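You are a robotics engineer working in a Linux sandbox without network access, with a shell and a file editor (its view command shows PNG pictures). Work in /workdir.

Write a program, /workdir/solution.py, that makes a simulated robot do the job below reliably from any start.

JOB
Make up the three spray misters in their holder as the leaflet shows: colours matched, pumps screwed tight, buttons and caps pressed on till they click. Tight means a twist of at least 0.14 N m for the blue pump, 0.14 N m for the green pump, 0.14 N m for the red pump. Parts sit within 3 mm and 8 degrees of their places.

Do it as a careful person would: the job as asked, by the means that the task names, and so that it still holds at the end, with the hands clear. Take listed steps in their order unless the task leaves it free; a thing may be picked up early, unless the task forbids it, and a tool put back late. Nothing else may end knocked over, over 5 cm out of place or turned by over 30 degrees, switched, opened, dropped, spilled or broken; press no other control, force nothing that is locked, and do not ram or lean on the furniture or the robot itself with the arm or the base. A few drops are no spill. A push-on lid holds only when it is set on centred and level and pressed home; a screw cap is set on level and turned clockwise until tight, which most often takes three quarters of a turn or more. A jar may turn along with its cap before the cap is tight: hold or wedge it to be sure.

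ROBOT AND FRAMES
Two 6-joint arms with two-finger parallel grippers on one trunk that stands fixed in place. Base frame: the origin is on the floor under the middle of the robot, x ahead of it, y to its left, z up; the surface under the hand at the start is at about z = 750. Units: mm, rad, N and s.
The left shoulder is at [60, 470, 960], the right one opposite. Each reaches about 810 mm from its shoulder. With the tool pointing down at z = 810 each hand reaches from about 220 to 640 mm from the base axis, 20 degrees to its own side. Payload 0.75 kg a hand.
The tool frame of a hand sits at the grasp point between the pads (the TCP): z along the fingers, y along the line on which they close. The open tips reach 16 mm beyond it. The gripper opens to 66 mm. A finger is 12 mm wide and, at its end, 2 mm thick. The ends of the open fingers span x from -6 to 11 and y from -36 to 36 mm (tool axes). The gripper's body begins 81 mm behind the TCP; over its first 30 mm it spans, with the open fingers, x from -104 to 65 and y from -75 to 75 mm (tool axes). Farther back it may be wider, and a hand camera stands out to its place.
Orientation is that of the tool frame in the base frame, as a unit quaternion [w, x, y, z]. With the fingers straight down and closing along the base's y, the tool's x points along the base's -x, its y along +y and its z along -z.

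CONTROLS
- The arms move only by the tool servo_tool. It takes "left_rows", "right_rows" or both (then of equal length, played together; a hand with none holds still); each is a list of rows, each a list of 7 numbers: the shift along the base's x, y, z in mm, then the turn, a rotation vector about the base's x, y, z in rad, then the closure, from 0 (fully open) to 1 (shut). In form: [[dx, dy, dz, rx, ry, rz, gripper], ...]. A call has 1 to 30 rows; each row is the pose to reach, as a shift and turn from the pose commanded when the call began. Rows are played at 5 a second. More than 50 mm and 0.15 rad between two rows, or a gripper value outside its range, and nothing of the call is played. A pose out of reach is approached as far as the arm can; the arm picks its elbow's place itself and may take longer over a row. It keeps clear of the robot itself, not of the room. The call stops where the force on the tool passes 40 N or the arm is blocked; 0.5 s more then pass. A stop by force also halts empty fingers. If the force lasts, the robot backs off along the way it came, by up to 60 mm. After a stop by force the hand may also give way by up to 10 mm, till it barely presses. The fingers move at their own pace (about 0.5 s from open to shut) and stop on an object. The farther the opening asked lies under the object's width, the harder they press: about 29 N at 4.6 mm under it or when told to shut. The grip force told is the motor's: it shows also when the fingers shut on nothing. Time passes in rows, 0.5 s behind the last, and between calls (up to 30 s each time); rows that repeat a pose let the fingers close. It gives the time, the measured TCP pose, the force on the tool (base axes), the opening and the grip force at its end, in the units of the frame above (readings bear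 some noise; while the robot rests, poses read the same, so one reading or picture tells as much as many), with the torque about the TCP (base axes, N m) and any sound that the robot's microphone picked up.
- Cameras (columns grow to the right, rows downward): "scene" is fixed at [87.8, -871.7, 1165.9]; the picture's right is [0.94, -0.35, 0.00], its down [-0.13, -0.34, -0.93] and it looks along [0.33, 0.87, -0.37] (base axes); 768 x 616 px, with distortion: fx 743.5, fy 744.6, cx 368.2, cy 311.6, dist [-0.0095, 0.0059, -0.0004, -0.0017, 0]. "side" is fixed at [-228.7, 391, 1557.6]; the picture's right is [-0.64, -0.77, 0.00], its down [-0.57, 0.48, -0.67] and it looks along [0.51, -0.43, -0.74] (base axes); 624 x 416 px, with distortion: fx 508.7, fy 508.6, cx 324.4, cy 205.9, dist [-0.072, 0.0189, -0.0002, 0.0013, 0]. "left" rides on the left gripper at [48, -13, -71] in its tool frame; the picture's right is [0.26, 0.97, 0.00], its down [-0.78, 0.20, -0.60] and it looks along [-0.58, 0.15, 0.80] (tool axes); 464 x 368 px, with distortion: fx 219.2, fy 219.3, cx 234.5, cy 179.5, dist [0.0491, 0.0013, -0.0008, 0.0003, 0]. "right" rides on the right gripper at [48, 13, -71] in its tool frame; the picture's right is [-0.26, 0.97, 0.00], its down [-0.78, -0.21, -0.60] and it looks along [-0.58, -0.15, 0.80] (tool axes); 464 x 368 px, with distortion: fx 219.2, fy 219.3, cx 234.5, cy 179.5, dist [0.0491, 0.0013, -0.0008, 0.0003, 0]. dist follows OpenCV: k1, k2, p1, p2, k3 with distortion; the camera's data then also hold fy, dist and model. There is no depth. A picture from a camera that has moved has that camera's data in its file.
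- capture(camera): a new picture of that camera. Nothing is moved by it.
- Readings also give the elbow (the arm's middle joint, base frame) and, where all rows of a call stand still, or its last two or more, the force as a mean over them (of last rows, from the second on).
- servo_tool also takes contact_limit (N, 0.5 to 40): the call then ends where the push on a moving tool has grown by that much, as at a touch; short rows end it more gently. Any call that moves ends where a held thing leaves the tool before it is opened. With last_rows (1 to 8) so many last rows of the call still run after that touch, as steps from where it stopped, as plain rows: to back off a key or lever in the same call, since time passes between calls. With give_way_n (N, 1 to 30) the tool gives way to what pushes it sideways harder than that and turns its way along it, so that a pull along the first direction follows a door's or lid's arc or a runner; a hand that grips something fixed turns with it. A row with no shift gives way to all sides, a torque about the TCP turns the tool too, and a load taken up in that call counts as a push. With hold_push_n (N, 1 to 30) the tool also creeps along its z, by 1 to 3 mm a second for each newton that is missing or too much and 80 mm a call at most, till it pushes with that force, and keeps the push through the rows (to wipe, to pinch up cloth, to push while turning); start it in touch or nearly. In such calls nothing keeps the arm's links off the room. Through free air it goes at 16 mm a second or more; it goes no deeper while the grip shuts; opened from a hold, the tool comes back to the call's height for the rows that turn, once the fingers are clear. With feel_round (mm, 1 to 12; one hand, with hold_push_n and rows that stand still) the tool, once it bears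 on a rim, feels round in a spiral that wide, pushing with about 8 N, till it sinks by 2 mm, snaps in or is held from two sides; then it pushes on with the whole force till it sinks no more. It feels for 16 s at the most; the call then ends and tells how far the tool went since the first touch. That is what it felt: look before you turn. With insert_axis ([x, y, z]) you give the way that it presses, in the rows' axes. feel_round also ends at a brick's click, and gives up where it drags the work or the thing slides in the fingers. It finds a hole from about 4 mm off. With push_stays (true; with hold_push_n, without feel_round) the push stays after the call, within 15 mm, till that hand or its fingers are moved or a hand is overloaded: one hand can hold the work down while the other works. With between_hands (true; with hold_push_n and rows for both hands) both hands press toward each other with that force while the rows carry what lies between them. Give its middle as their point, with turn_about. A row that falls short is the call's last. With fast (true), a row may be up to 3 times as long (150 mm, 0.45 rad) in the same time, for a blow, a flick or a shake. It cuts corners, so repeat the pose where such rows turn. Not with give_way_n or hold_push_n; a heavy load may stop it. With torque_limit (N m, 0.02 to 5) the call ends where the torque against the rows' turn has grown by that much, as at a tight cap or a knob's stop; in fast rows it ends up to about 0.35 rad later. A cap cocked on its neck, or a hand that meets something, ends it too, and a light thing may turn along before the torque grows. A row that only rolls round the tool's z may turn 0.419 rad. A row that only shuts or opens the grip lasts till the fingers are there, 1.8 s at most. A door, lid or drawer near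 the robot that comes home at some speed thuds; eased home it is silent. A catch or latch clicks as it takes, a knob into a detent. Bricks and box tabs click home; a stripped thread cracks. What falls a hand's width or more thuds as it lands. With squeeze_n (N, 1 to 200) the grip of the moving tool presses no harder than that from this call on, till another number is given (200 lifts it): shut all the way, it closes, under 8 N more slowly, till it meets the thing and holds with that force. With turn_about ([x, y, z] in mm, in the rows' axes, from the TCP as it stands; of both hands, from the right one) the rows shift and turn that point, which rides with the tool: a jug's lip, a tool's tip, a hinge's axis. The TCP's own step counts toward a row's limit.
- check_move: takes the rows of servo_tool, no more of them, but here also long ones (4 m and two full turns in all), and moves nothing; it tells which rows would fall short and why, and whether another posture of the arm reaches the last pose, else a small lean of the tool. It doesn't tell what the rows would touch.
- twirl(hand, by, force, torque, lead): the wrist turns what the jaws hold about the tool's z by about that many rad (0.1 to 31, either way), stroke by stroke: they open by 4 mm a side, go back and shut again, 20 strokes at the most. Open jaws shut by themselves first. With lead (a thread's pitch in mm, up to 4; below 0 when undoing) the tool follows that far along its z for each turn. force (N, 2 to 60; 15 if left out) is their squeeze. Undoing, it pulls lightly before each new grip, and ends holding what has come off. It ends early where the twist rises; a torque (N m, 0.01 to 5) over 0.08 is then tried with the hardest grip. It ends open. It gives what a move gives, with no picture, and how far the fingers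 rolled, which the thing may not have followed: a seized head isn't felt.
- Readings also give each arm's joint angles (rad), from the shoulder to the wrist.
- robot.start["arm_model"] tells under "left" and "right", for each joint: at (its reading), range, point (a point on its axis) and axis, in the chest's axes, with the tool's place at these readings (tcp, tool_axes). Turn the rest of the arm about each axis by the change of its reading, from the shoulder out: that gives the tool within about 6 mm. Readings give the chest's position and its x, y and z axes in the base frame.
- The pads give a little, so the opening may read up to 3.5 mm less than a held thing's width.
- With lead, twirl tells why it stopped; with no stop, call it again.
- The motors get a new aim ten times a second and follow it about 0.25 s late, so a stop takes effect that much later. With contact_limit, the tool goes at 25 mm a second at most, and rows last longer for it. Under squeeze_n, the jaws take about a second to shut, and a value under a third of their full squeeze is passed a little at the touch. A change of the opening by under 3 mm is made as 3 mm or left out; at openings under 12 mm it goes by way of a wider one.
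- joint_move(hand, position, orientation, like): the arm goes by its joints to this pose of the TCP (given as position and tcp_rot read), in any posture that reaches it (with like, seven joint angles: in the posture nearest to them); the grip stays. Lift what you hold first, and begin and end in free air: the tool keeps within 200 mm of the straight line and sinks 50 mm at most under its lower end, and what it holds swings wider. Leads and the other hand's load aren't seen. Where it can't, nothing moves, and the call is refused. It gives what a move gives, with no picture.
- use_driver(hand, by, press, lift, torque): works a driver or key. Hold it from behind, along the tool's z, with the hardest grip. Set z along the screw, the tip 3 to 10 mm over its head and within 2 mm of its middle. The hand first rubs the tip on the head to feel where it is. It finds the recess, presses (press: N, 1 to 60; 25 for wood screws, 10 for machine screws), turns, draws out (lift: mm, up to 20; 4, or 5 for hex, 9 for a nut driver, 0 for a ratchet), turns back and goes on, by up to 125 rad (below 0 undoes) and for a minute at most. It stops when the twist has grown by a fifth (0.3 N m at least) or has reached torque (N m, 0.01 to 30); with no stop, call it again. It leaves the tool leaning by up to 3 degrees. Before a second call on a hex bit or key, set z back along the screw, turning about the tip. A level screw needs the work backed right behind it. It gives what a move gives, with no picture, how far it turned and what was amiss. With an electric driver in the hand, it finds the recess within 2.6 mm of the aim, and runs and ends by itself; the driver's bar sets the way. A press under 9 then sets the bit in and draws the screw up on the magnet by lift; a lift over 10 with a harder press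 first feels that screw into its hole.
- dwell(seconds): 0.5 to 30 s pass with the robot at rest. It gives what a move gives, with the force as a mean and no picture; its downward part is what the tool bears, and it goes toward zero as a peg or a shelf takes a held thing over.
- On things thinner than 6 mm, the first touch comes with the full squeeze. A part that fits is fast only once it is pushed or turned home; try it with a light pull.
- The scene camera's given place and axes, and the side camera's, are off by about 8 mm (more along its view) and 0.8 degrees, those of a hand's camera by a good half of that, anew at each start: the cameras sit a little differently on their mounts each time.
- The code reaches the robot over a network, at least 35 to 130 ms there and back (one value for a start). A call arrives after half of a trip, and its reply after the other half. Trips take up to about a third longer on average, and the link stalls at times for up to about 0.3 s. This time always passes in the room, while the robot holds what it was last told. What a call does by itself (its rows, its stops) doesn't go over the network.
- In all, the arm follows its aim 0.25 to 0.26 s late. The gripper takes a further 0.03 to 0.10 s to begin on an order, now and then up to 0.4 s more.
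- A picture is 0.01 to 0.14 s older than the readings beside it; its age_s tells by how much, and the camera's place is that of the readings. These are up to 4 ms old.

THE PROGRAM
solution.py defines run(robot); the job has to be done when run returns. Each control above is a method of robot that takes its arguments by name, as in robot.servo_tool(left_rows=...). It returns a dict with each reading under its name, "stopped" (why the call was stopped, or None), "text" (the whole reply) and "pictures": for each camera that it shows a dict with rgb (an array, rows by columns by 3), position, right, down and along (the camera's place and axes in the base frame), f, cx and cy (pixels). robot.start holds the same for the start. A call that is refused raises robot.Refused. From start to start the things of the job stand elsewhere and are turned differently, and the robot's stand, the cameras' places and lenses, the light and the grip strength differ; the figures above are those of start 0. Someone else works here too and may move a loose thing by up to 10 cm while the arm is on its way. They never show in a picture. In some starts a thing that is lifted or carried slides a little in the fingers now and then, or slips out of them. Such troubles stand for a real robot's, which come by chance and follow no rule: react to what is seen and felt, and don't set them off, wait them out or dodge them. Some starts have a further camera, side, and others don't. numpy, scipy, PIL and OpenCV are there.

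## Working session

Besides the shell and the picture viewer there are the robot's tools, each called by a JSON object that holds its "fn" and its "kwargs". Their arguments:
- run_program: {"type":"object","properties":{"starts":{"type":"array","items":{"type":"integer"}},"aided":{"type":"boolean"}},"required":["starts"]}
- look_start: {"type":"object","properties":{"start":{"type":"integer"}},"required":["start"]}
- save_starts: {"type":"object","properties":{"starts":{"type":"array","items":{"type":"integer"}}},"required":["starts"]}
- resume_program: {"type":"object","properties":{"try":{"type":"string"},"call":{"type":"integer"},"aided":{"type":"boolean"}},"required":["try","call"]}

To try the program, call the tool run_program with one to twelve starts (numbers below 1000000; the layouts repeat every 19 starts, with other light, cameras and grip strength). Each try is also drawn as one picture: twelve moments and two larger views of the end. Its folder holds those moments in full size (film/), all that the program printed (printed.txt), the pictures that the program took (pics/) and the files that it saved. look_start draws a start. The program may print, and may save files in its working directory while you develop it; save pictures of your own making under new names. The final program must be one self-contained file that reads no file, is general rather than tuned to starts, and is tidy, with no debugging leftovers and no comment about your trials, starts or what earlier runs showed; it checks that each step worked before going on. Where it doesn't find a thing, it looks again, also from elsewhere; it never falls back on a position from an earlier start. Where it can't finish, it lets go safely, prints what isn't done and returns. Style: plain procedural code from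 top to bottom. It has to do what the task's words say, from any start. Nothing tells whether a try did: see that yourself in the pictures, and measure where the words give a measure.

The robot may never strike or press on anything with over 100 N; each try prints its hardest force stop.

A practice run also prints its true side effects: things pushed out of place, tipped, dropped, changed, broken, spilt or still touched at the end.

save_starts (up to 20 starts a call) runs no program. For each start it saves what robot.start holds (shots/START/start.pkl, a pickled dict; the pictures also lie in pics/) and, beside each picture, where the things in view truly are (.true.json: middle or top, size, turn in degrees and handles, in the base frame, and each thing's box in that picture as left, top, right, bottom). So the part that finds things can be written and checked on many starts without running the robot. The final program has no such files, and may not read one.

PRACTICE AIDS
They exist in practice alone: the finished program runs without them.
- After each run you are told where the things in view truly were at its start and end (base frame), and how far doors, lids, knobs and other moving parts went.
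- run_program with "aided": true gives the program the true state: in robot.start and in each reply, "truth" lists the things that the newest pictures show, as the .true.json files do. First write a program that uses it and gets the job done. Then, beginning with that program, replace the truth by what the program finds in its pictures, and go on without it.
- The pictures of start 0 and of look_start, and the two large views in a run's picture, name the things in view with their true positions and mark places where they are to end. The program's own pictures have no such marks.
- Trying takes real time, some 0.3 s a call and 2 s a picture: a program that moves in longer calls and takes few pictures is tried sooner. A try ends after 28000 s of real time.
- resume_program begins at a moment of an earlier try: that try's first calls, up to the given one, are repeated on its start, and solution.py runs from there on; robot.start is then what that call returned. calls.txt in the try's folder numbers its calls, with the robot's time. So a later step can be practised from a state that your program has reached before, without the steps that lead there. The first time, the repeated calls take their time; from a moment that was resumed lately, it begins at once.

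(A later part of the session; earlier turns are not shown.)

```bash
cd /workdir; cat src/g_ops.py
```

```text
# ---------------------------------------------------------------- choosing the hand's poses

GRIP_HEIGHT = dict(bottle=110., ring=8.6, tube=112., pump=10.5, button=11.5, cap=20.)
GRIP_WIDTH = dict(bottle=24., ring=35., tube=23., pump=29.4, button=13.6, cap=23.)
# The height of a part's foot in its bottle's frame, or a bottle's in the holder's.
SEAT = dict(bottle=12., ring=94., tube=7.5, pump=105.5, button=136., cap=124.5)
# Heights over the seat: where the part begins to go in, down to which it is led, and above which a stop is a miss.
ENTRY = dict(bottle=22., ring=26., tube=113., pump=17., button=7., cap=27.)
REST = dict(bottle=0., ring=1., tube=7.5, pump=4., button=1., cap=1.5)
STUCK = dict(bottle=9., ring=12., tube=24., pump=11., button=4., cap=5.5)
# Where a part is aimed in one try after another: along the camera's way, which pictures tell worst, and across it.
ASIDES = [(0., 0.), (0., 0.), (.9, 0.), (-.9, 0.), (0., .8), (0., -.8), (1.7, 0.), (-1.7, 0.)]
ANY_TURN, HALF_TURNS = np.radians(np.arange(0, 360, 15)), np.array([0, np.pi])


def gripper_points(gap):
    def box(x, y, z):
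        return np.mgrid[x[0]:x[1]:complex(0, 2 + abs(x[1] - x[0]) // 12), y[0]:y[1]:complex(0, 2 + abs(y[1] - y[0]) // 12), z:z:1j].reshape(3, -1).T

    points = [box((-24, 24), (-75, 75), -81), box((35, 66), (-32, 32), -72), box((35, 66), (-32, 32), -92),
              box((-104, -50), (-24, 24), -88), box((-28, 28), (-30, 30), -135)]
    for side in -1, 1:
        for k in np.linspace(0, 1, 7):
            points.append(box((-2 - 22 * k, 8 + 16 * k), (side * gap / 2, side * (gap / 2 + 3 + 32 * k)), 16 - 68 * k))
    return np.vstack(points)


def clearance(world, points, but):
    """How near these points come to any known thing but those named."""
    least = 50.
    for thing in world.things:
        at = place_of(thing)
        if all(thing is not b for b in but) and root_of(thing).kind != 'hand' and np.linalg.norm(at[:2, 3] - points[0, :2]) < 350:
            p = apply(inv(at), points)
            for size, z0, z1 in solids(thing.kind):
                aside = np.hypot(p[:, 0], p[:, 1]) - size if np.isscalar(size) else (np.abs(p[:, :2]) - size).max(1)
                least = min(least, np.maximum(aside, p[:, 2] - z1).min())
    return least


def swivel_of(hand, T):
    return wrapped(heading(T[:3, 1]) - np.pi / 2 - heading(T[:3, 3] - hand.shoulder))


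def usable(world, hand, poses, lift, gap, but, margin=.18):
    """The indices of the poses that the hand reaches, also that far above, without meeting anything; the easiest first."""
    points = gripper_points(gap)
    room = [clearance(world, apply(T, points), but) for T in poses]
    for k in np.argsort([abs(swivel_of(hand, T)) + max(0, 14 - r) / 6 for T, r in zip(poses, room)]):
        if room[k] > 20 * margin and all(joints_for(hand, raised(poses[k], height), margin) is not None for height in (lift, 0)):
            yield k


def grip_point(thing):
    return apply(place_of(thing), GRIP_HEIGHT[thing.kind] * UP)


def grip_pose(part, azimuth, tilt):
    """A pump is taken on the axis that the wrist rolls about."""
    return hand_pose(grip_point(part), azimuth, tilt) @ pose([2.5 * (part.kind == 'pump'), 0, 0])


def seat_of(world, kind, colour):
    """What a part sits on, and its pose there."""
    if kind == 'bottle':
        return world.holder, pose([POCKET_X[colour], POCKET_Y, SEAT[kind]])
    return world.fitted['bottle', colour], pose(SEAT[kind] * UP)


def seat_place(world, kind, colour):
    parent, local = seat_of(world, kind, colour)
    return place_of(parent) @ local


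def stack_on(world, parent):
    return [] if parent is None or parent is world.holder else [parent] + [t for t in world.things if t.parent is parent]


def hover_of(kind):
    return ENTRY[kind] + (14. if kind == 'tube' else 24.)


def lift_of(part):
    return 105. if part.kind == 'tube' else 45.


def turn_at_seat(world, hand, kind, colour, grasp, margin=.18):
    """The turn on its seat with which a part, lying so in the hand, is best put there; None where there is none."""
    turns = HALF_TURNS if kind == 'bottle' else ANY_TURN
    poses = [seat_place(world, kind, colour) @ pose(R=rot(turn * UP)) @ inv(grasp) for turn in turns]
    but = stack_on(world, seat_of(world, kind, colour)[0])
    return next((turns[k] for k in usable(world, hand, poses, hover_of(kind) - 8, GRIP_WIDTH[kind] + 16, but, margin)), None)


def plan_grip(world, part, colour, tilts):
    """The hand, azimuth and least tilt with which a part can be taken and put on the seat of this colour, or None."""
    for tilt in np.radians(tilts):
        for hand in sorted(world.hands, key=lambda h: np.linalg.norm(grip_point(part) - h.shoulder)):
            reach = max(np.linalg.norm((p - hand.shoulder)[:2]) for p in (grip_point(part), seat_place(world, part.kind, colour)[:3, 3]))
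            if reach > 610 + 220 * np.sin(tilt):
                continue
            azimuths = ANY_TURN + heading(grip_point(part) - hand.shoulder)
            poses = [grip_pose(part, azimuth, tilt) for azimuth in azimuths]
            for k in usable(world, hand, poses, lift_of(part), GRIP_WIDTH[part.kind] + 20, [part] + stack_on(world, part.parent)):
                if turn_at_seat(world, hand, part.kind, colour, inv(poses[k]) @ place_of(part)) is not None:
                    return hand, azimuths[k], tilt
                if part.kind != 'bottle':
                    break
    return None


# ---------------------------------------------------------------- picking and placing

def lower(world, hand, goal, point, until=0., looks=(), watch=(), longest=6., push=8.):
    """Steps down till this point of the hand is that high over its place in the pose goal(), looking at the given heights.

    It ends early at a click or where something bears the hand up with that push, and gives the height reached.
    The watched things have to stay in their places.
    """
    def height():
        return (apply(place_of(hand), point) - apply(goal(), point))[2]

    looks, behind, clicks = list(looks), 0., world.clicks
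    for count in range(60):
        if looks and height() < looks[0]:
            looks = [mark for mark in looks if mark < height() - 1]
            look(world, hand)
            if gone(watch):
                raise Setback('it has been moved')
        here, left = place_of(hand), height() - until
        if left < .6 or world.clicks > clicks:
            break
        drop, turn = min(left, np.clip(.3 * left, 1.8, longest)), between(here, goal())[3:]
        turn = turn * (left > 10 and count % 2 and np.linalg.norm(turn) > .013)
        miss = apply(goal(), point) - apply(here, point)
        step(world, hand, miss, -drop, turn, here[:3, :3] @ point)
        went = left + until - height()
        behind = max(0, behind + .85 * drop - max(went, 0))
        trace(world, hand, miss, drop, went, behind)
        if went > .7 * drop:
            hand.rub = (hand.rub + hand.force[2]) / 2
        if behind > 12 + push or hand.force[2] > push + max(0, hand.rub - 3) and went < .5 * drop:
            break
    return height()


def lift(world, hand, height):
    """Goes straight up, in steps that keep the held part on its line. It ends early at a click."""
    start, point, clicks = place_of(hand), (hand.held.T[:3, 3] + PAD) / 2, world.clicks
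    move(world, hand, raised(start, 4), 3.)
    for count in range(30):
        here = place_of(hand)
        miss, turn = apply(raised(start, height), point) - apply(here, point), between(here, start)[3:]
        if miss[2] < 3 or world.clicks > clicks:
            break
        step(world, hand, miss, min(miss[2], 5 + 3 * count, 14), turn * (count % 2 and np.linalg.norm(turn) > .013), here[:3, :3] @ point)


def take_in_hand(world, hand, part):
    """The closed fingers have centred the part and lined it up; the rest of its pose in the hand is as last seen."""
    part.home = part.parent, part.T
    T = inv(place_of(hand)) @ place_of(part)
    axis, grip = T[:3, 2], apply(T, GRIP_HEIGHT[part.kind] * UP)
    R = rot(np.cross(axis, unit(axis * [1, 0, 1]))) @ T[:3, :3]
    reset(world, part, pose(grip * [1, 0, 1] - R[:, 2] * GRIP_HEIGHT[part.kind], R), [1., .5, .8, .01, .02, .05], hand)
    hand.held, part.hits = part, 0


def pick(world, hand, part, azimuth, tilt):
    def goal():
        return grip_pose(part, azimuth, tilt)

    if part.parent is None:
        loosen(world, part, SLID_ON_TOP * [1, 1, 0, 0, 0, .5])
    part.hits, world.hint = 0, place_of(part)[:3, 3]
    view_from(world, hand, raised(goal(), 45))
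    if not seen(part):
        move(world, hand, raised(goal(), 30))
        look(world, hand)
    if not part.hits:
        lose_track(world, part, 'it is not where it was')
    hand.closure = max(0., 1 - (GRIP_WIDTH[part.kind] + 20) / OPEN)
    if lower(world, hand, goal, PAD, looks=[26, 6], watch=[part], longest=8.) > 4:
        raise Setback('something is in the way of the hand')
    set_fingers(world, hand, 0, 9. if part.kind == 'tube' else 200.)
    D('gap', hand.gap)
    if abs(hand.gap - GRIP_WIDTH[part.kind] + 1.5) > 4.5:
        set_fingers(world, hand, GRIP_WIDTH[part.kind] + 20)
        lose_track(world, part, 'the fingers have missed it')
    guided = part.kind == 'tube' or part.parent is not None
    take_in_hand(world, hand, part)
    if guided:
        lift(world, hand, lift_of(part))
    else:
        look(world, hand)
        move(world, hand, raised(place_of(hand), 25), 8.)
    look(world, hand)


def let_go(world, hand, parent, T, spread):
    part, hand.held = hand.held, None
    reset(world, part, T, spread, parent)
    set_fingers(world, hand, GRIP_WIDTH[part.kind] + 16)
    move(world, hand, raised(place_of(hand), 35), 12.)
    look(world, hand)


def put(world, hand, colour):
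    """Leads the held part onto the seat of this colour, presses it home if it is a button or a cap, and lets go."""
    part, kind = hand.held, hand.held.kind
    parent, local = seat_of(world, kind, colour)
    turn = next((t for margin in (.15, .06) if (t := turn_at_seat(world, hand, kind, colour, part.T, margin)) is not None), None)
    if turn is None:
        put_back(world, hand)
        raise Setback('its seat is out of reach with this grip')
    local = local @ pose(R=rot(turn * UP))

    def goal():
        T = place_of(parent) @ local @ inv(part.T)
        return nudged(T, np.r_[aside @ [np.cross(T[:3, 1], UP), T[:3, 1]] * [1, 1, 0], 0, 0, 0])

    aside, entry, clicks, snaps = np.zeros(2), ENTRY[kind], world.clicks, kind in ('button', 'cap')
    if parent is not world.holder:
        loosen(world, parent, [.3, .3, 0, .003, .003, .01])
    view = view_from(world, hand, raised(goal(), hover_of(kind)))
    stand = [world.holder] + stack_on(world, parent)
    if not any(map(seen, stand)) and any(thing.support is not None for thing in stand):
        find_holder(world, view)
        raise Setback('the holder has been moved')
    for aside in np.array(ASIDES):
        height = lower(world, hand, goal, part.T[:3, 3], entry + 1, [entry + 14, entry + 5], stand)
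        if height < entry + 3:
            D('GATE', nm(part), round(height, 1), gate(world, hand, goal, parent))
            height = lower(world, hand, goal, part.T[:3, 3], REST[kind], [entry + 2] + [14.] * (kind == 'cap'), longest=8. if kind == 'tube' else 3.)
        D('LOWERED', nm(part), round(height, 1), hand.force, aside, round(hand.rub, 1))
        if snaps and height < STUCK[kind] and world.clicks == clicks:
            height = lower(world, hand, goal, part.T[:3, 3], -8., longest=2., push=26.)
            D('PRESSED', round(height, 1), hand.force)
        if world.clicks == clicks if snaps else height > STUCK[kind]:
            ease(world, hand)
            if world.clicks == clicks:
                lift(world, hand, entry + 15 - height)
            if world.clicks == clicks or not snaps:
                loosen(world, part, SLID_IN_HAND / 4)
                look(world, hand)
                continue
            lower(world, hand, goal, part.T[:3, 3], 0.)
        part.clicked = snaps
        ease(world, hand)
        let_go(world, hand, parent, raised(local, 5. * (kind == 'pump')), [.5, .5, 2.5, .02, .02, .03])
        return
    raise Setback('it does not go onto its seat')


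def ease(world, hand):
    """Takes the push off, so that the hand does not plunge when it opens."""
    for _ in range(8):
        if hand.force[2] > 5:
            step(world, hand, np.zeros(3), min(hand.force[2] / 2.5, 6), np.zeros(3), PAD)


def put_back(world, hand):
    part = hand.held
    parent, T = part.home

    def goal():
        return place_of(parent) @ T @ inv(part.T)

    view_from(world, hand, raised(goal(), lift_of(part)))
    lower(world, hand, goal, part.T[:3, 3], .5)
    let_go(world, hand, parent, T, [2., 2., 1., .01, .01, .05])


# ---------------------------------------------------------------- screwing

STROKE, THREAD_PITCH = 3.8, 3.
# The twist that is aimed at and the least that counts, both with room for the wrist's friction over the 0.14 N m asked for.
TWIST, LEAST_TWIST = .25, .21


def twist_of(world, hand):
    return world.reply[hand.name + '_ft_torque'][2]


def roll(world, hand, angle, rests=0, **options):
    """Rolls the tool clockwise about its own axis, following the thread down."""
    turns = np.linspace(0, angle, int(angle / .1) + 2)[1:]
    poses = [hand.sent @ pose([0, 0, turn * THREAD_PITCH / (2 * np.pi)], rot(turn * UP)) for turn in turns]
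    send(world, hand, poses + poses[-1:] * rests, **options)


def stroke(world, hand):
    """Turns what the fingers hold by a stroke or till it resists. Gives the twist that it has then borne twice at rest."""
    lead = between(chain(hand, hand.q)[0], hand.sent)
    try:
        for _ in range(3):
            if twist_of(world, hand) < .15:
                roll(world, hand, STROKE / 3, torque_limit=.18)
        if twist_of(world, hand) < .15:
            return 0.
    except Setback as stop:
        if 'torque' not in str(stop):
            raise
        send(world, hand, [nudged(hand.sent, lead * [1, 1, 1, 1, 1, 0])] * 3)
    twists = [0., 0.]
    while len(twists) < 14 and sorted(twists)[-2] < TWIST:
        roll(world, hand, .035, 2)
        twists.append(twist_of(world, hand))
    D('TWISTS', np.array(twists[2:]) * 100)
    return sorted(twists)[-2]


def screw_tight(world, pump):
    """Turns the pump, centred anew for each stroke, till it is down on its seat and bears the twist."""
    def effort(hand):
        return max(np.linalg.norm((grip_point(pump) - hand.shoulder)[:2]), 500 + 10 * hand.parked)

    def goal():
        return grip_pose(pump, heading(grip_point(pump) - hand.shoulder) + STROKE / 2, 0.)

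    for hand in sorted(world.hands, key=effort):
        if joints_for(hand, raised(goal(), 10.)) is not None:
            break
    else:
        raise Setback('no hand reaches it upright')
    stand, borne = [world.holder] + stack_on(world, pump.parent), 0.
    for _ in range(9):
        view = view_from(world, hand, raised(goal(), 26))
        D('SCREW', hand.name, borne, pump.support, pump.T[:3, 3], true_of('pump', grip_point(pump)), holder_place(world) * [1, 1, 57.3])
        if gone(stand):
            find_holder(world, view)
            raise Setback('the holder has been moved')
        if borne >= LEAST_TWIST and seen(pump) and pump.T[2, 3] < SEAT['pump'] + 2:
            return
        hand.closure = 1 - 46 / OPEN
        if lower(world, hand, goal, PAD, looks=[16, 6], watch=stand) > 4:
            raise Setback('something is in the way of the hand')
        set_fingers(world, hand, 0)
        borne = stroke(world, hand) if abs(hand.gap - GRIP_WIDTH['pump']) < 4.5 else 0.
        set_fingers(world, hand, 46)
        loosen(world, pump, [0, 0, 1.5, 0, 0, 0])
    raise Setback('it does not get tight')
```

```bash
cd /workdir; cat src/i_job.py src/f_survey.py
```

```text
# ---------------------------------------------------------------- the job

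STEPS = ('bottle', 'ring', 'tube', 'pump', 'button', 'cap')


def off_seat(world, part, colour):
    """How far a part lies to the side of this seat and above it."""
    shift = apply(inv(seat_place(world, part.kind, colour)), place_of(part)[:3, 3])
    return np.hypot(*shift[:2]), shift[2]


def carry(world, part, colour, tilts):
    plan = plan_grip(world, part, colour, tilts)
    if plan is not None:
        D('plan', nm(part), colour, plan[0].name, np.degrees(plan[1:]))
        pick(world, plan[0], part, *plan[1:])
        put(world, plan[0], colour)
    return plan is not None


def bring(world, part, colour):
    """Takes a part to its seat. A far seat is reached by way of a free nearer one, from which the other hand takes over."""
    if carry(world, part, colour, (0, 8, 16)):
        return
    if part.kind in ('bottle', 'ring') and part.parent is None:
        for other in COLOURS:
            if other != colour and (part.kind, other) not in world.fitted and carry(world, part, other, (0, 8, 16)):
                break
    if not carry(world, part, colour, (0, 8, 16, 22, 28, 34, 40)):
        raise Setback('it is out of reach')


def check_seated(world, part, colour):
    """Looks at a part till it has been seen on its seat."""
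    poses = search_poses(world, [grip_point(part)])
    for _ in range(3):
        if not seen(part):
            view_from(world, *next(poses))
    if not seen(part):
        lose_track(world, part, 'it is not to be seen on its seat')
    aside, above = off_seat(world, part, colour)
    D('SEATED', nm(part), round(aside, 1), round(above, 1), true_of(part.kind, place_of(part)[:3, 3]))
    if not is_seated(world, part, colour):
        raise Setback('it sits askew')


def is_seated(world, part, colour):
    aside, above = off_seat(world, part, colour)
    return aside < 3 and above < (8. if part.kind == 'pump' else 4.) and (part.clicked or part.kind not in ('button', 'cap'))


def look_on_seats(world, kind, colour):
    """A part that was lost over a free seat may have dropped onto it."""
    for other in COLOURS:
        parent, local = seat_of(world, kind, other)
        spot = seat_place(world, kind, other)[:3, 3]
        if (kind, other) not in world.fitted and np.linalg.norm((spot - world.hint)[:2]) < 30:
            view = view_from(world, *next(search_poses(world, [spot])))
            for height in 0., 5., ENTRY[kind] if kind != 'tube' else 16.:
                part = new_thing(world, kind, colour if kind in COLOURED else None, raised(local, height), [.7, .7, 2.5, .03, .03, .03], parent)
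                observe(world, view, part)
                if seen(part):
                    return
                forget(world, part)


def fit(world, kind, colour):
    hand = next((hand for hand in world.hands if hand.held is not None), None)
    if hand is not None:
        part = hand.held
        put(world, hand, colour)
    else:
        if world.hint is not None:
            look_on_seats(world, kind, colour)
        if np.linalg.norm((holder_place(world) - world.settled) * DRAG_SCALE) > 15:
            shift_holder(world, cost_for_work)
        done = [id(t) for t in world.fitted.values()]
        begun = [t for t in known(world, kind, colour if kind in COLOURED else None) if t.parent is not None and id(t) not in done]
        part = begun[0] if begun else loose_part(world, kind, colour)
        if not is_seated(world, part, colour):
            bring(world, part, colour)
    check_seated(world, part, colour)
    if kind == 'pump':
        screw_tight(world, part)
    parent, local = seat_of(world, kind, colour)
    if kind == 'bottle':
        stand_upright(world, part, SEAT[kind])
    else:
        reset(world, part, local, [.3, .3, .5, .005, .005, 0], parent)
    world.fitted[kind, colour], world.hint = part, None


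def back_off(world):
    for hand in world.hands:
        if not hand.parked:
            if hand.held is None:
                set_fingers(world, hand, min(OPEN, hand.gap + 12))
            move(world, hand, raised(place_of(hand), max(0, min(50, 1000 - place_of(hand)[2, 3]))), 10.)


def persist(world, name, action, *arguments):
    """Tries a step till it works, backing off after each setback."""
    for world.attempt in range(7):
        try:
            if world.attempt:
                back_off(world)
            return action(world, *arguments)
        except (Setback, world.robot.Refused) as setback:
            print(f'{name}: {setback}')
            D('SETBACK', name, setback)
    raise Setback(f'gave up at the {name}')


def take_stock(world):
    left, right = world.hands
    survey(world, right, 'pump', ['tube', 'button', 'cap'])
    survey(world, left, 'ring', ['bottle'])
    if not known(world, 'holder'):
        raise Setback('the holder is not to be seen')
    add_rack(world)
    world.holder = known(world, 'holder')[0]
    world.first_place = holder_place(world)


def new_world(robot):
    world = Record(robot=robot, reply=robot.start, cov=np.zeros((0, 0)), things=[], spare=[], shades=[], trays={}, fitted={},
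                   holder=None, hint=None, dragged=False, clicks=0, attempt=0, chance=np.random.default_rng(0))
    world.hands = [new_hand(world, name) for name in ('left', 'right')]
    return world


def work(world):
    if world.holder is None:
        persist(world, 'survey', take_stock)
        checkpoint(world, 'survey')
    persist(world, 'holder', shift_holder, cost_for_work)
    for kind in STEPS:
        source = nearest_hand(world, world.trays[kind])
        for colour in sorted(COLOURS, key=lambda c: -np.linalg.norm(seat_place(world, 'bottle', c)[:3, 3] - source.shoulder)):
            if (kind, colour) not in world.fitted:
                checkpoint(world, f'{kind}{colour}')
                persist(world, f'{COLOURS[colour]} {kind}', fit, kind, colour)
    if world.dragged:
        checkpoint(world, 'return')
        persist(world, 'holder', shift_holder, cost_for_leaving)


def run(robot):
    world = new_world(robot)
    try:
        work(world)
    except Setback as setback:
        print(setback)
    for hand in world.hands:
        try:
            if hand.held is not None:
                put_back(world, hand)
            hand.closure = 0.
            park(world, hand)
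        except (Setback, robot.Refused) as setback:
            print(f'{hand.name} hand: {setback}')
    missing = [f'{COLOURS[colour]} {kind}' for kind in STEPS for colour in COLOURS if (kind, colour) not in world.fitted]
    print('Not done: ' + ', '.join(missing) if missing else 'The three misters are made up.')
# ---------------------------------------------------------------- surveying and searching

COLOURED = ('bottle', 'ring', 'pump')
# Where a hand looks from: x, y toward its own side, azimuth, tilt.
OUTLOOKS = [(300, 130, -.6, 0), (300, 370, 0, 0), (440, 420, .3, -.2), (440, 200, -.5, -.2), (380, 40, -1., .15)]
GRID = np.stack(np.broadcast_arrays(*np.mgrid[100:720:5., -450:450:5.], TABLE), -1)


def known(world, kind, colour=None):
    return [t for t in world.things if t.kind == kind and colour in (None, t.colour)]


def near_any(point, spots):
    return any(np.linalg.norm((point - spot)[:2]) < 190 for spot in spots)


def add_found(world, view, kind, colour, spread, spots=None):
    """Takes the new things of a kind that this view shows near these spots into the filter."""
    for support, colour, T in candidates(world, view, kind, colour):
        taken = any(t.kind == kind and (kind == 'holder' or colour is not None and t.colour == colour)
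                    or t.kind in DRUMS and np.linalg.norm((place_of(t) - T)[:2, 3]) < 18 for t in world.things)
        if not taken and (spots is None or near_any(T[:3, 3], spots)):
            thing = new_thing(world, kind, colour, T, spread)
            observe(world, view, thing)
            if not seen(thing) or sum(np.linalg.norm((place_of(t) - thing.T)[:2, 3]) < 13 for t in known(world, kind)) > 1:
                forget(world, thing)


def find_missing(world, view, kinds, spots=None):
    for kind in kinds:
        for colour in COLOURS if kind in ('ring', 'pump') else [None]:
            if len(known(world, kind, colour)) < (1 if kind == 'holder' or colour is not None else 3):
                add_found(world, view, kind, colour, ON_TRAY * ([1, 1, 0, 0, 0, 1] if kind == 'holder' else 1), spots)


def forget_ghosts(world, misses):
    """Forgets the loose things that were missed that often, and those that are known twice."""
    for thing in sorted(world.things, key=lambda t: t.hits):
        twins = [t for t in known(world, thing.kind) if np.linalg.norm(place_of(t)[:3, 3] - place_of(thing)[:3, 3]) < 13]
        if thing.parent is None and thing is not world.holder and (thing.misses >= misses(thing) or len(twins) > 1):
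            forget(world, thing)


def outlook_poses(hand):
    side = np.sign(hand.shoulder[1])
    return [hand_pose([x, side * y, 1020], side * azimuth, tilt) for x, y, azimuth, tilt in OUTLOOKS]


def table_shades(world, view):
    """The brightness of the table's level at each point of the grid that this view shows."""
    camera = camera_of(view.hand)
    at = pixels(view.hand.lens, apply(inv(camera), GRID))
    unseen = sample(view.blind, at) > 0
    for thing in known(world, 'holder'):
        back = inv(place_of(thing))
        unseen |= hidden(solids('holder')[0], apply(back, camera[:3, 3]), apply(back, GRID.reshape(-1, 3)), 3.).reshape(unseen.shape)
    return np.where(unseen, np.nan, sample(view.image, at)[..., GREY])


def survey(world, hand, marker, kinds):
    """Looks over the table from this hand's side; that also tells how its camera sits and how its readings err.

    The markers, which are easy to see, show where the tray with the other kinds is.
    """
    shots = []
    for T in outlook_poses(hand):
        travel(world, hand, nudged(T, np.r_[world.chance.uniform(-15, 15, 2) * world.attempt, 0, 0, 0, 0]))
        shots.append((world.reply, take_picture(world, hand)))
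    fit_mount(hand, [view.rgb for _, view in shots])
    spots = None
    for wanted in [marker], [marker] + kinds:
        for reply, view in shots:
            take_readings(world, hand, reply)
            view.blind = blind_spots(hand)
            study(world, view)
            find_missing(world, view, ['holder'])
            find_missing(world, view, wanted, spots)
            forget_ghosts(world, lambda thing: max(thing.hits, 1))
            if spots is not None:
                world.shades.append(table_shades(world, view))
        if not known(world, marker):
            raise Setback(f'no {marker} is to be seen')
        spots = [np.median([place_of(t)[:3, 3] for t in known(world, marker)], 0)]
        forget_ghosts(world, lambda thing: 0 if thing.kind == marker and not near_any(thing.T[:3, 3], spots) else 9)
    world.trays.update({kind: spots[0] for kind in wanted})


def add_rack(world):
    places = [place_of(tube)[:3, 3] for tube in known(world, 'tube')]
    if len(places) > 1:
        a, b = max(((a, b) for a in places for b in places), key=lambda ends: np.linalg.norm(ends[0] - ends[1]))
        new_thing(world, 'rack', None, pose([*(a + b)[:2] / 2, TRAY], rot(heading(b - a) * UP)), np.zeros(6))


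def nearest_hand(world, point):
    return min(world.hands, key=lambda hand: np.linalg.norm((point - hand.shoulder)[:2]))


def search_poses(world, spots):
    """Poses to look from: round each of these spots, then all over the table."""
    for spot in spots:
        hand = nearest_hand(world, spot)
        for turn in 0., .9, -.9:
            azimuth = heading(spot - hand.shoulder) + turn
            yield hand, hand_pose([spot[0] - 40 * np.cos(azimuth), spot[1] - 40 * np.sin(azimuth), SAFE_HEIGHT + 10], azimuth)
    for hand in world.hands:
        for T in outlook_poses(hand):
            yield hand, T


def view_from(world, hand, T):
    hand.closure = 0. if hand.held is None else hand.closure
    travel(world, hand, T)
    return look(world, hand)


def loose_part(world, kind, colour):
    """A part that is still to be fitted, seen from two places. It is looked for where it was last, on its tray, then all over."""
    colour, tray = colour if kind in COLOURED else None, world.trays[kind]
    spots = [world.hint] * (world.hint is not None) + [tray + [dx, 0, 0] for dx in ((60, 0) if kind in ('bottle', 'tube') else (-50, 30))]
    poses = search_poses(world, spots)
    while True:
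        forget_ghosts(world, lambda thing: 1 if thing.kind == kind else 2)
        parts = [t for t in known(world, kind, colour) if t.parent is None and t.hits > 1]
        if parts:
            return max(parts, key=lambda t: t.hits)
        hand, T = next(poses, (None, None))
        if hand is None:
            raise Setback('it is not to be found')
        add_found(world, view_from(world, hand, T), kind, colour, ON_TRAY * [1, 1, 3.5, 1, 1, 1], spots[:-2] + [tray])


def spot_holder(world, view):
    """Looks for the holder all over this picture; what stands in it goes along."""
    holder = world.holder
    others, world.things = world.things, [t for t in world.things if root_of(t) is not holder]
    found = candidates(world, view, 'holder', None)
    world.things = others
    if found:
        reset(world, holder, found[0][2], ON_TRAY * [.3, .3, 0, 0, 0, .4], None)
        study(world, view)
    return bool(found) and seen(holder)


def find_holder(world, view):
    """Finds the holder anew where this view does not show it as expected."""
    poses = search_poses(world, [place_of(world.holder)[:3, 3]])
    while not (seen(world.holder) or spot_holder(world, view)):
        hand, T = next(poses, (None, None))
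        if hand is None:
            raise Setback('the holder is not to be found')
        view = view_from(world, hand, T)
```

```bash
cd /workdir; cat src/d_look.py; cat dev/common.py
```

```text
# ---------------------------------------------------------------- matching outlines to pictures

ON_TRAY = np.array([30., 30., .7, .004, .004, .2])
SLID_ON_TOP = np.array([3., 3., 0., 0., 0., .04])
SLID_IN_HAND = np.array([2., .3, 3., .02, .08, .06])
EDGE_ERROR = np.diag(np.r_[[.15] * 3, [.004] * 3] ** 2)
GOOD_SUPPORT = .55


def root_of(thing):
    return thing if thing.parent is None else root_of(thing.parent)


def visible_edges(world, view, kind, colour, T, thing=None):
    """The edges of a thing at T that this view can show, and their share of all its edges."""
    camera = camera_of(view.hand)
    eye = camera[:3, 3]
    edges = outline(kind, colour, apply(inv(T), eye), thing is not None and thing.parent is not None)
    points = apply(T, edges[:, :3])
    beside = apply(T, edges[:, :3] + 1.2 * edges[:, 6:9])
    seen = apply(inv(camera), points)
    free = (seen[:, 2] > 20) & (sample(view.blind, pixels(view.hand.lens, seen)[None])[0] == 0)
    clear = np.ones(len(edges), bool)
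    covers = [(kind, colour, T, -.4)] * (kind not in ('bottle', 'ring'))
    for other in world.things if free.any() else []:
        if other is not thing:
            joined = other.kind == 'holder' or thing is not None and root_of(other) is root_of(thing)
            covers.append((other.kind, other.colour, place_of(other), -.4 if joined else 1.))
    for other, shade, at, grow in covers:
        if np.linalg.norm(at[:2, 3] - T[:2, 3]) < 260:
            for solid in solids(other):
                free &= ~hidden(solid, apply(inv(at), eye), apply(inv(at), points), grow)
                if kind == 'pump' and other in ('pump', 'ring') and shade == colour:
                    clear &= (edges[:, 9] != colour) | ~hidden(solid, apply(inv(at), eye), apply(inv(at), 2 * beside - eye), 0.)
    return edges[free & clear], edges[free & clear, 10].sum() / max(edges[clear, 10].sum(), 1.)


def contrast(view, at, normal, edges):
    """How well each of many placings of an outline lies on edges of the picture, from -1 to 1."""
    fall = sample(view.image, at - 1.2 * normal) - sample(view.image, at + 1.2 * normal)
    fall = fall[:, np.arange(len(edges)), np.minimum(edges[:, 9], GREY).astype(int)]
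    fall = np.where(edges[:, 9] == EITHER, np.abs(fall), fall)
    weight = (sample(view.blind, at) == 0) * edges[:, 10]
    return (np.tanh(fall / 16) * weight).sum(1) / np.maximum(weight.sum(1), .7 * edges[:, 10].sum())


def match(view, T, edges, cov):
    """Fits edges to the picture, starting from T with this uncertainty.

    Gives the step found, the information and gradient that the picture holds on it, and the share of edges met.
    """
    lens, camera = view.hand.lens, camera_of(view.hand)
    step, shift, reaches = np.zeros(6), np.zeros(2), None
    while reaches != []:
        now = nudged(T, step)
        at, normal, gain = in_picture(lens, inv(camera) @ now, edges)
        gain = gain @ camera[:3, :3].T
        J = np.c_[gain, np.cross(edges[:, :3] @ now[:3, :3].T, gain)]
        if reaches is None:
            spread = np.sqrt(np.percentile(np.einsum('ni,ij,nj->n', J, cov, J), 90)) + .5
            reaches = [8, 8, 6, 4, 3, 2, 2] if spread > 8 and len(edges) > 100 else [4, 4, 3, 2, 2]
            span = min(round(2 * spread), 30)
            shifts = 1.5 * np.mgrid[-span:span + 1, -span:span + 1].reshape(2, -1).T
            few = slice(None, None, len(edges) // 100 + 1)
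            score = contrast(view, at[few] + shifts[:, None], normal[few], edges[few])
            shift = shifts[(score - .02 * (shifts ** 2).sum(1) / spread ** 2).argmax()]
        reach = reaches.pop(0)
        miss, clear = find_edges(view.image, at + shift, normal, edges[:, 9], reach)
        weight = clear * edges[:, 10] / (1 + (4 * miss / reach) ** 2) / (reach / 4) ** 2
        info, pull = J.T * weight @ J, J.T * weight @ (miss + normal @ shift + J @ step)
        step, shift = cov @ np.linalg.solve(np.eye(6) + info @ cov, pull), np.zeros(2)
    return step, info, pull, np.average((clear > .25) & (np.abs(miss) < .9), weights=edges[:, 10])


def picture_error(thing, ray):
    """A held part looks the same in every picture, so each further one tells less of its distance and lean."""
    if root_of(thing).kind != 'hand':
        return EDGE_ERROR
    depth = np.r_[unit(ray) * 14 / GRIP_WIDTH[thing.kind], 0, 0, 0]
    return EDGE_ERROR + (np.outer(depth, depth) + np.diag([0, 0, 0, 1, 1, 1]) * .012 ** 2) * (1 + thing.hits) ** 2


def observe(world, view, thing):
    """Measures one thing in a picture. Its support is left None where too little of it can be seen."""
    T, F = locate(world, thing)
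    edges, share = visible_edges(world, view, thing.kind, thing.colour, T, thing)
    thing.support, ray = None, T[:3, 3] - camera_of(view.hand)[:3, 3]
    if len(edges) < 12 or share < (.15 if thing.kind == 'holder' else .3) or np.linalg.norm(ray) > 520:
        return
    tool, G = locate(world, view.hand)
    F = F - carried(T[:3, 3] - tool[:3, 3]) @ G
    slide = SLID_IN_HAND if root_of(thing).kind == 'hand' else SLID_ON_TOP * (1 if thing.parent is None else .3)
    cov, slack = F @ world.cov @ F.T, F[:, thing.states] * slide ** 2 @ F[:, thing.states].T
    step, info, pull, thing.support = match(view, T, edges, cov + slack + EDGE_ERROR)
    if thing.support < GOOD_SUPPORT:
        thing.misses += thing.support < .35 and np.linalg.norm(ray) < 400
        return

    def misfit(prior):
        prior = prior + picture_error(thing, ray)
        A = np.eye(6) + info @ prior
        return np.linalg.slogdet(A)[1] - pull @ prior @ np.linalg.solve(A, pull)

    if misfit(cov) > misfit(cov + slack) + 12:
        loosen(world, thing, slide)
        cov, thing.hits = cov + slack, thing.hits * (thing is not view.hand.held)
    gain = world.cov @ F.T @ np.linalg.inv(np.eye(6) + info @ (cov + picture_error(thing, ray)))
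    world.cov = world.cov - gain @ info @ F @ world.cov
    world.cov = (world.cov + world.cov.T) / 2
    correct(world, gain @ pull)
    thing.hits, thing.misses = thing.hits + 1, 0


def find_in_hand(world, view):
    """Tries whether the held part has pivoted or slid between the pads."""
    part, tool = view.hand.held, place_of(view.hand)
    best = (part.support + .12, None)
    for angle in np.radians(np.arange(-32, 33, 8)):
        T = pose(PAD, rot([0, angle, 0])) @ pose(-PAD) @ part.T
        edges, _ = visible_edges(world, view, part.kind, part.colour, tool @ T, part)
        if len(edges) >= 12:
            spread = both(tool[:3, :3]) * SLID_IN_HAND * [1, 1, 1.5, 1, .6, 1]
            step, _, _, support = match(view, tool @ T, edges, spread @ spread.T + EDGE_ERROR)
            best = max(best, (support - .15 * abs(angle), inv(tool) @ nudged(tool @ T, step)), key=lambda fit: fit[0])
    if best[0] > GOOD_SUPPORT and best[1] is not None:
        D('PIVOT', nm(part), part.support, best[0], between(part.T, best[1]) * [1, 1, 1, 57, 57, 57])
        reset(world, part, best[1], SLID_IN_HAND, view.hand)
        part.hits = 0
        observe(world, view, part)


def study(world, view):
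    """Measures all known things in a picture, the most telling first."""
    order = ['holder', 'bottle', 'pump', 'ring', 'tube', 'button', 'cap']
    for thing in sorted((t for t in world.things if t.kind in order), key=lambda t: order.index(t.kind)):
        observe(world, view, thing)
        if thing is view.hand.held and thing.support is not None and thing.support < .7:
            find_in_hand(world, view)
    return view


def look(world, hand):
    return study(world, take_picture(world, hand))


def seen(thing):
    return thing.support is not None and thing.support >= GOOD_SUPPORT


def gone(things):
    """Whether the last picture shows the place of these things without any of them."""
    supports = [t.support for t in things if t.support is not None]
    return bool(supports) and max(supports) < .3


# ---------------------------------------------------------------- finding things

def spots_on_level(view, z):
    """A point of the level z for every other pixel, as far as the table's working part goes."""
    lens, camera = view.hand.lens, camera_of(view.hand)
    v, u = np.nonzero(view.blind[::2, ::2] == 0)
    rays = np.c_[(2 * u - lens['cx']) / lens['f'], (2 * v - lens['cy']) / lens['fy'], np.ones(len(u))] @ camera[:3, :3].T
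    rays = rays[unit(rays)[:, 2] < -.45]
    spots = camera[:3, 3] + rays * (z - camera[2, 3]) / rays[:, 2:]
    return spots[(spots[:, 0] > 150) & (spots[:, 0] < 720) & (np.abs(spots[:, 1]) < 680)]


def round_guesses(view, kind, colour, foot):
    """The likeliest places of an upright round part whose foot is at this height."""
    lens, camera = view.hand.lens, camera_of(view.hand)
    top = DRUMS[kind][-1][2]
    if camera[2, 3] < foot + top + 30:
        return []
    spots = spots_on_level(view, foot + top)[:32000] - top * UP
    edges = outline(kind, colour, np.array([150., 0., 400.]))
    edges = edges[::len(edges) // 30 + 1]
    ahead = unit((camera[:3, 3] - spots) * [1, 1, 0])
    axes = np.stack([ahead, np.cross(UP, ahead), 0 * ahead + UP], 1) @ camera[:3, :3]
    axes, origins = axes.astype(np.float32), apply(inv(camera), spots).astype(np.float32)[:, None]
    at, along, out = [pixels(lens, origins + points.astype(np.float32) @ axes)
                      for points in (edges[:, :3], edges[:, :3] + .5 * edges[:, 3:6], edges[:, :3] + .5 * edges[:, 6:9])]
    normal = unit(along - at)[..., ::-1] * np.float32([1, -1])
    score = contrast(view, at, normal * np.sign((normal * (out - at)).sum(-1, keepdims=True)), edges) if len(spots) else []
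    guesses = []
    while len(guesses) < 5 and len(spots) and score.max() > .35:
        guesses.append(pose(spots[score.argmax()]))
        score[np.linalg.norm(spots - guesses[-1][:3, 3], axis=1) < 20] = 0
    return guesses


def sleeve_guess(world, view, T):
    """The colour and pose of the bottle whose neck was found at T."""
    best = (0., None, T)
    for colour in COLOURS:
        for yaw in np.radians(np.arange(0, 180, 6)):
            turned = T @ pose(R=rot(yaw * UP))
            edges = np.vstack(sleeve_outline(apply(inv(turned), camera_of(view.hand)[:3, 3]), colour))
            at, normal, _ = in_picture(view.hand.lens, inv(camera_of(view.hand)) @ turned, edges)
            score = contrast(view, at[None], normal[None], edges)[0] if len(edges) else 0
            if score > best[0]:
                best = (score, colour, turned)
    return best[1:]


def holder_guesses(view):
    """Two poses of the holder for each patch of colour that has a label's size."""
    grid = np.stack([*np.meshgrid(np.arange(150, 720, 2.), np.arange(-450, 450, 2.)), np.full((450, 285), TABLE + HOLDER_SIZE[2])], -1)
    at = pixels(view.hand.lens, apply(inv(camera_of(view.hand)), grid))
    level = cv2.blur(sample(view.image, at), (3, 3)) * (sample(view.blind, at) == 0)[..., None]
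    guesses = []
    for colour, x in POCKET_X.items():
        for least in 8, 16:
            patches = ((level[..., colour] > least) & (level[..., :3].argmax(2) == colour)).astype(np.uint8)
            patches = cv2.morphologyEx(patches, cv2.MORPH_CLOSE, np.ones((3, 3), np.uint8))
            for contour in cv2.findContours(patches, cv2.RETR_EXTERNAL, cv2.CHAIN_APPROX_SIMPLE)[0]:
                middle, size, angle = cv2.minAreaRect(2. * contour.astype(np.float32))
                if 55 < max(size) < 92 and 12 < min(size) < 32:
                    for yaw in np.radians(angle + 90 * (size[1] > size[0]) + np.array([0, 180])):
                        guesses.append(pose(grid[0, 0] * [1, 1, 0] + [*middle, TABLE], rot(yaw * UP)) @ pose([-x, -LABEL_Y, 0]))
    return guesses


def candidates(world, view, kind, colour):
    """Unknown things of a kind in this view as (support, colour, pose), the clearest first."""
    foot = dict(holder=TABLE, tube=760.5).get(kind, TRAY)
    if kind == 'holder':
        guesses = [(None, T) for T in holder_guesses(view)]
    elif kind == 'bottle':
        guesses = [sleeve_guess(world, view, T) for T in round_guesses(view, kind, None, foot)]
        guesses = [(c, T) for c, T in guesses if c is not None and colour in (c, None)]
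    else:
        guesses = [(colour, T) for T in round_guesses(view, kind, colour, foot)]
    found = []
    for colour, T in guesses:
        edges, share = visible_edges(world, view, kind, colour, T)
        if share > (.4 if kind in ('holder', 'bottle') else .6):
            spread = [6, 6, 12, .04, .04, .06] if kind == 'holder' else [2, 2, 6, .03, .03, .08]
            step, _, _, support = match(view, T, edges, np.diag(np.square(spread)))
            if support > GOOD_SUPPORT + .1:
                found.append((support, colour, nudged(T, step * [0, 0, 0, 0, 0, 1])))
    return sorted(found, key=lambda f: -f[0])


# ---- dev harness
import pickle, sys, time, os, traceback
np.set_printoptions(precision=1, suppress=True, linewidth=220)
DEV = Record(cap=2300, at=-9, bias=None, n=0, pics=0, log=None, truth=None, draw=True, steps=False, drag=False, tcp=None, tcp0=None)
def D(*a):
    print(f'[{DEV.n}]', *a, file=DEV.log, flush=True)
class Proxy:
    def __init__(s, r): s.r = r; s.start = r.start; s.Refused = r.Refused
    def __getattr__(s, k):
        def f(**kw):
            DEV.n += 1
            if DEV.n > DEV.cap: raise RuntimeError('too many calls')
            o = getattr(s.r, k)(**kw)
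            if o.get('stopped'): D('STOPPED', k, o['stopped'], '|', ' '.join(l for l in o['text'].split('\n') if ': [' not in l and 'finger_gap' not in l and 'gripper_force' not in l))
            elif 'reach' in o['text'] or 'short' in o['text']: D('TEXT', k, extra(o))
            elif 'sound' in o['text'] or 'heard' in o['text']: D('SOUND', [l for l in o['text'].split('\n') if 'sound' in l or 'heard' in l])
            if k == 'capture' and 'truth' in o:
                new = o['truth']['things'] if isinstance(o['truth'], dict) else o['truth']
                tcp = [np.array(o[h + '_position']) for h in ('left', 'right') if h + '_position' in o] or DEV.tcp
                for a, b in zip(DEV.truth or [], new):
                    A, B = np.array(a['centre']), np.array(b['centre'])
                    free = min(np.linalg.norm(B - p) for p in tcp) > 75 or min(np.linalg.norm(A - p) for p in DEV.tcp0) > 75
                    if a['name'] == b['name'] and (np.linalg.norm(A - B) > 12 and free and not DEV.drag or abs(a['tilt'] - b['tilt']) > 12): D('TRUTH', a['name'], A, a['tilt'], '->', B, b['tilt'])
                DEV.truth, DEV.tcp0 = new, tcp
            if 'left_position' in o: DEV.tcp = [np.array(o[h + '_position']) for h in ('left', 'right')]
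            return o
        return f
def nm(t): return t.kind[:3] + ('' if t.colour is None else 'RGB'[t.colour])
_look = look
def look(world, hand):
    v = _look(world, hand)
    near = sorted(world.things, key=lambda t: np.linalg.norm(grip_point(t) - place_of(hand)[:3, 3]) if t.kind in DRUMS else 90)
    D('look', hand.name[0], place_of(hand)[:3, 3], ' '.join(f'{nm(t)}:{t.support:.2f}' for t in near[:7] if t.support is not None),
      '' if hand.held is None else f'gap {hand.gap} held p={apply(hand.held.T, GRIP_HEIGHT[hand.held.kind] * UP)} ax={np.degrees(hand.held.T[:2, 2])}')
    if hand.held is not None and hand.held.kind != 'bottle' and DEV.truth:
        part = hand.held; T = place_of(hand); ax = np.array([np.cross(T[:3, 1], UP), T[:3, 1], UP]); P = place_of(part)
        bs = [t for t in known(world, 'bottle') if np.linalg.norm(place_of(t)[:2, 3] - P[:2, 3]) < 15]
        a, b = true_of(part.kind, P[:3, 3]), true_of('bottle', P[:3, 3])
        if bs and a and b and np.linalg.norm(np.array(a[0][:2]) - b[0][:2]) < 20:
            mid = dict(ring=4.6, tube=57.5, pump=18.5, button=7.4, cap=14.8)[part.kind]
            DEV.bias, DEV.at = ax @ (apply(P, mid * UP) - apply(place_of(bs[0]), 60 * UP) - np.array(a[0]) + b[0]), DEV.n
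            D('   bias', nm(part), DEV.bias, a[2], b[2])
    if DEV.draw: cv2.imwrite(f'o{DEV.n:04d}.jpg', overlay(world, v), [1, 80])
    return v
def checkpoint(world, name):
    r = world.robot; world.robot = None
    pickle.dump((world, DEV.n), open(f'ck_{name}.pkl', 'wb')); world.robot = r
    D('CHECKPOINT', name)
def restore(robot, path):
    world, DEV.n = pickle.load(open(path, 'rb')); world.robot = Proxy(robot)
    for h in world.hands:
        if not hasattr(h, 'span'): h.span, h.rub, h.range[2, 0] = 602.7, 0., .4
    return world
def fresh(robot): return _new_world(Proxy(robot))
def true_of(kind, near):
    c = [t for t in DEV.truth or [] if t['name'].endswith(kind)]
    if not c: return None
    t = min(c, key=lambda t: np.linalg.norm(np.array(t['centre'][:2]) - near[:2]))
    return t['centre'], t['yaw'], t['tilt'], t['foot_top_z']
_run = run; _new_world = new_world
def run(robot):
    global new_world
    DEV.log = open('log.txt', 'w'); t = time.time()
    new_world = lambda r: restore(robot, RESUME) if RESUME else _new_world(Proxy(robot))
    try: (main if 'main' in globals() else _run)(robot)
    except Exception: D(traceback.format_exc()); print(traceback.format_exc()[-600:])
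    print('calls', DEV.n, 'real', round(time.time() - t))
RESUME = None
def overlay(w,v,s=2,things=None):
    im=cv2.resize((255*(v.rgb[:,:,::-1]/255)**.7).astype('uint8'),None,fx=s,fy=s,interpolation=cv2.INTER_CUBIC)
    for c in cv2.findContours((v.blind>0).astype('uint8'),cv2.RETR_LIST,cv2.CHAIN_APPROX_SIMPLE)[0]: cv2.polylines(im,[c*s],True,(200,100,0),1)
    for t in things or w.things:
        if t.kind=='rack':continue
        T=place_of(t);E,sh=visible_edges(w,v,t.kind,t.colour,T,t)
        if len(E)==0:continue
        u,n,g=in_picture(v.hand.lens,inv(camera_of(v.hand))@T,E);off,cl=find_edges(v.image,u,n,E[:,9],2)
        for a,o,ww in zip(u,off,cl): cv2.circle(im,tuple(np.round((a+.5)*s-.5).astype(int).tolist()),1,(0,255,255) if ww>.25 and abs(o)<.9 else (255,0,255),-1)
        if t.support is not None: cv2.putText(im,f'{t.support:.2f}',tuple((u.max(0)*s).astype(int).tolist()),0,.4,(0,255,0),1)
    return im
def trace(world, hand, miss, drop, went, behind):
    out = unit((place_of(hand)[:3, 3] - hand.shoulder) * [1, 1, 0])
    D('   step', np.array([miss @ out, miss @ np.cross(UP, out), miss[2]]), f'drop {drop:.1f} went {went:.1f} behind {behind:.1f} F', hand.force)
def gate(world, hand, goal, parent):
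    part = hand.held; T = place_of(hand); ax = np.array([np.cross(T[:3, 1], UP), T[:3, 1], UP])
    miss = ax @ (apply(goal(), part.T[:3, 3]) - place_of(part)[:3, 3])
    a, b = true_of(part.kind, place_of(part)[:3, 3]), true_of('bottle', place_of(parent)[:3, 3])
    if a is None or b is None or parent.kind != 'bottle' or np.linalg.norm(np.array(a[0][:2]) - b[0][:2]) > 20 or DEV.at < DEV.n - 6: return f'miss {miss}'
    return f'miss {miss} bias {DEV.bias}'
def extra(o): return ' '.join(l for l in o['text'].split('\n') if ': [' not in l and 'finger_gap' not in l and 'gripper_force' not in l)
_fit_mount = fit_mount; _survey = survey
_take = take_picture
def survey(world, hand, *kinds):
    global take_picture
    rec = []
    def take_picture(w, h):
        v = _take(w, h); rec.append(({k: x for k, x in w.reply.items()}, v.rgb)); return v
    try: _survey(world, hand, *kinds)
    finally: take_picture = _take
    pickle.dump((world.robot.start, rec), open(f'survey_{hand.name}.pkl', 'wb'))
    D('FOUND', ' '.join(f'{nm(t)}{place_of(t)[:2, 3].round().astype(int).tolist()}{t.hits}/{t.misses}'.replace(' ', '') for t in world.things))

_drag = drag
def drag(*a):
    DEV.drag = True
    try: return _drag(*a)
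    finally: DEV.drag = False
```

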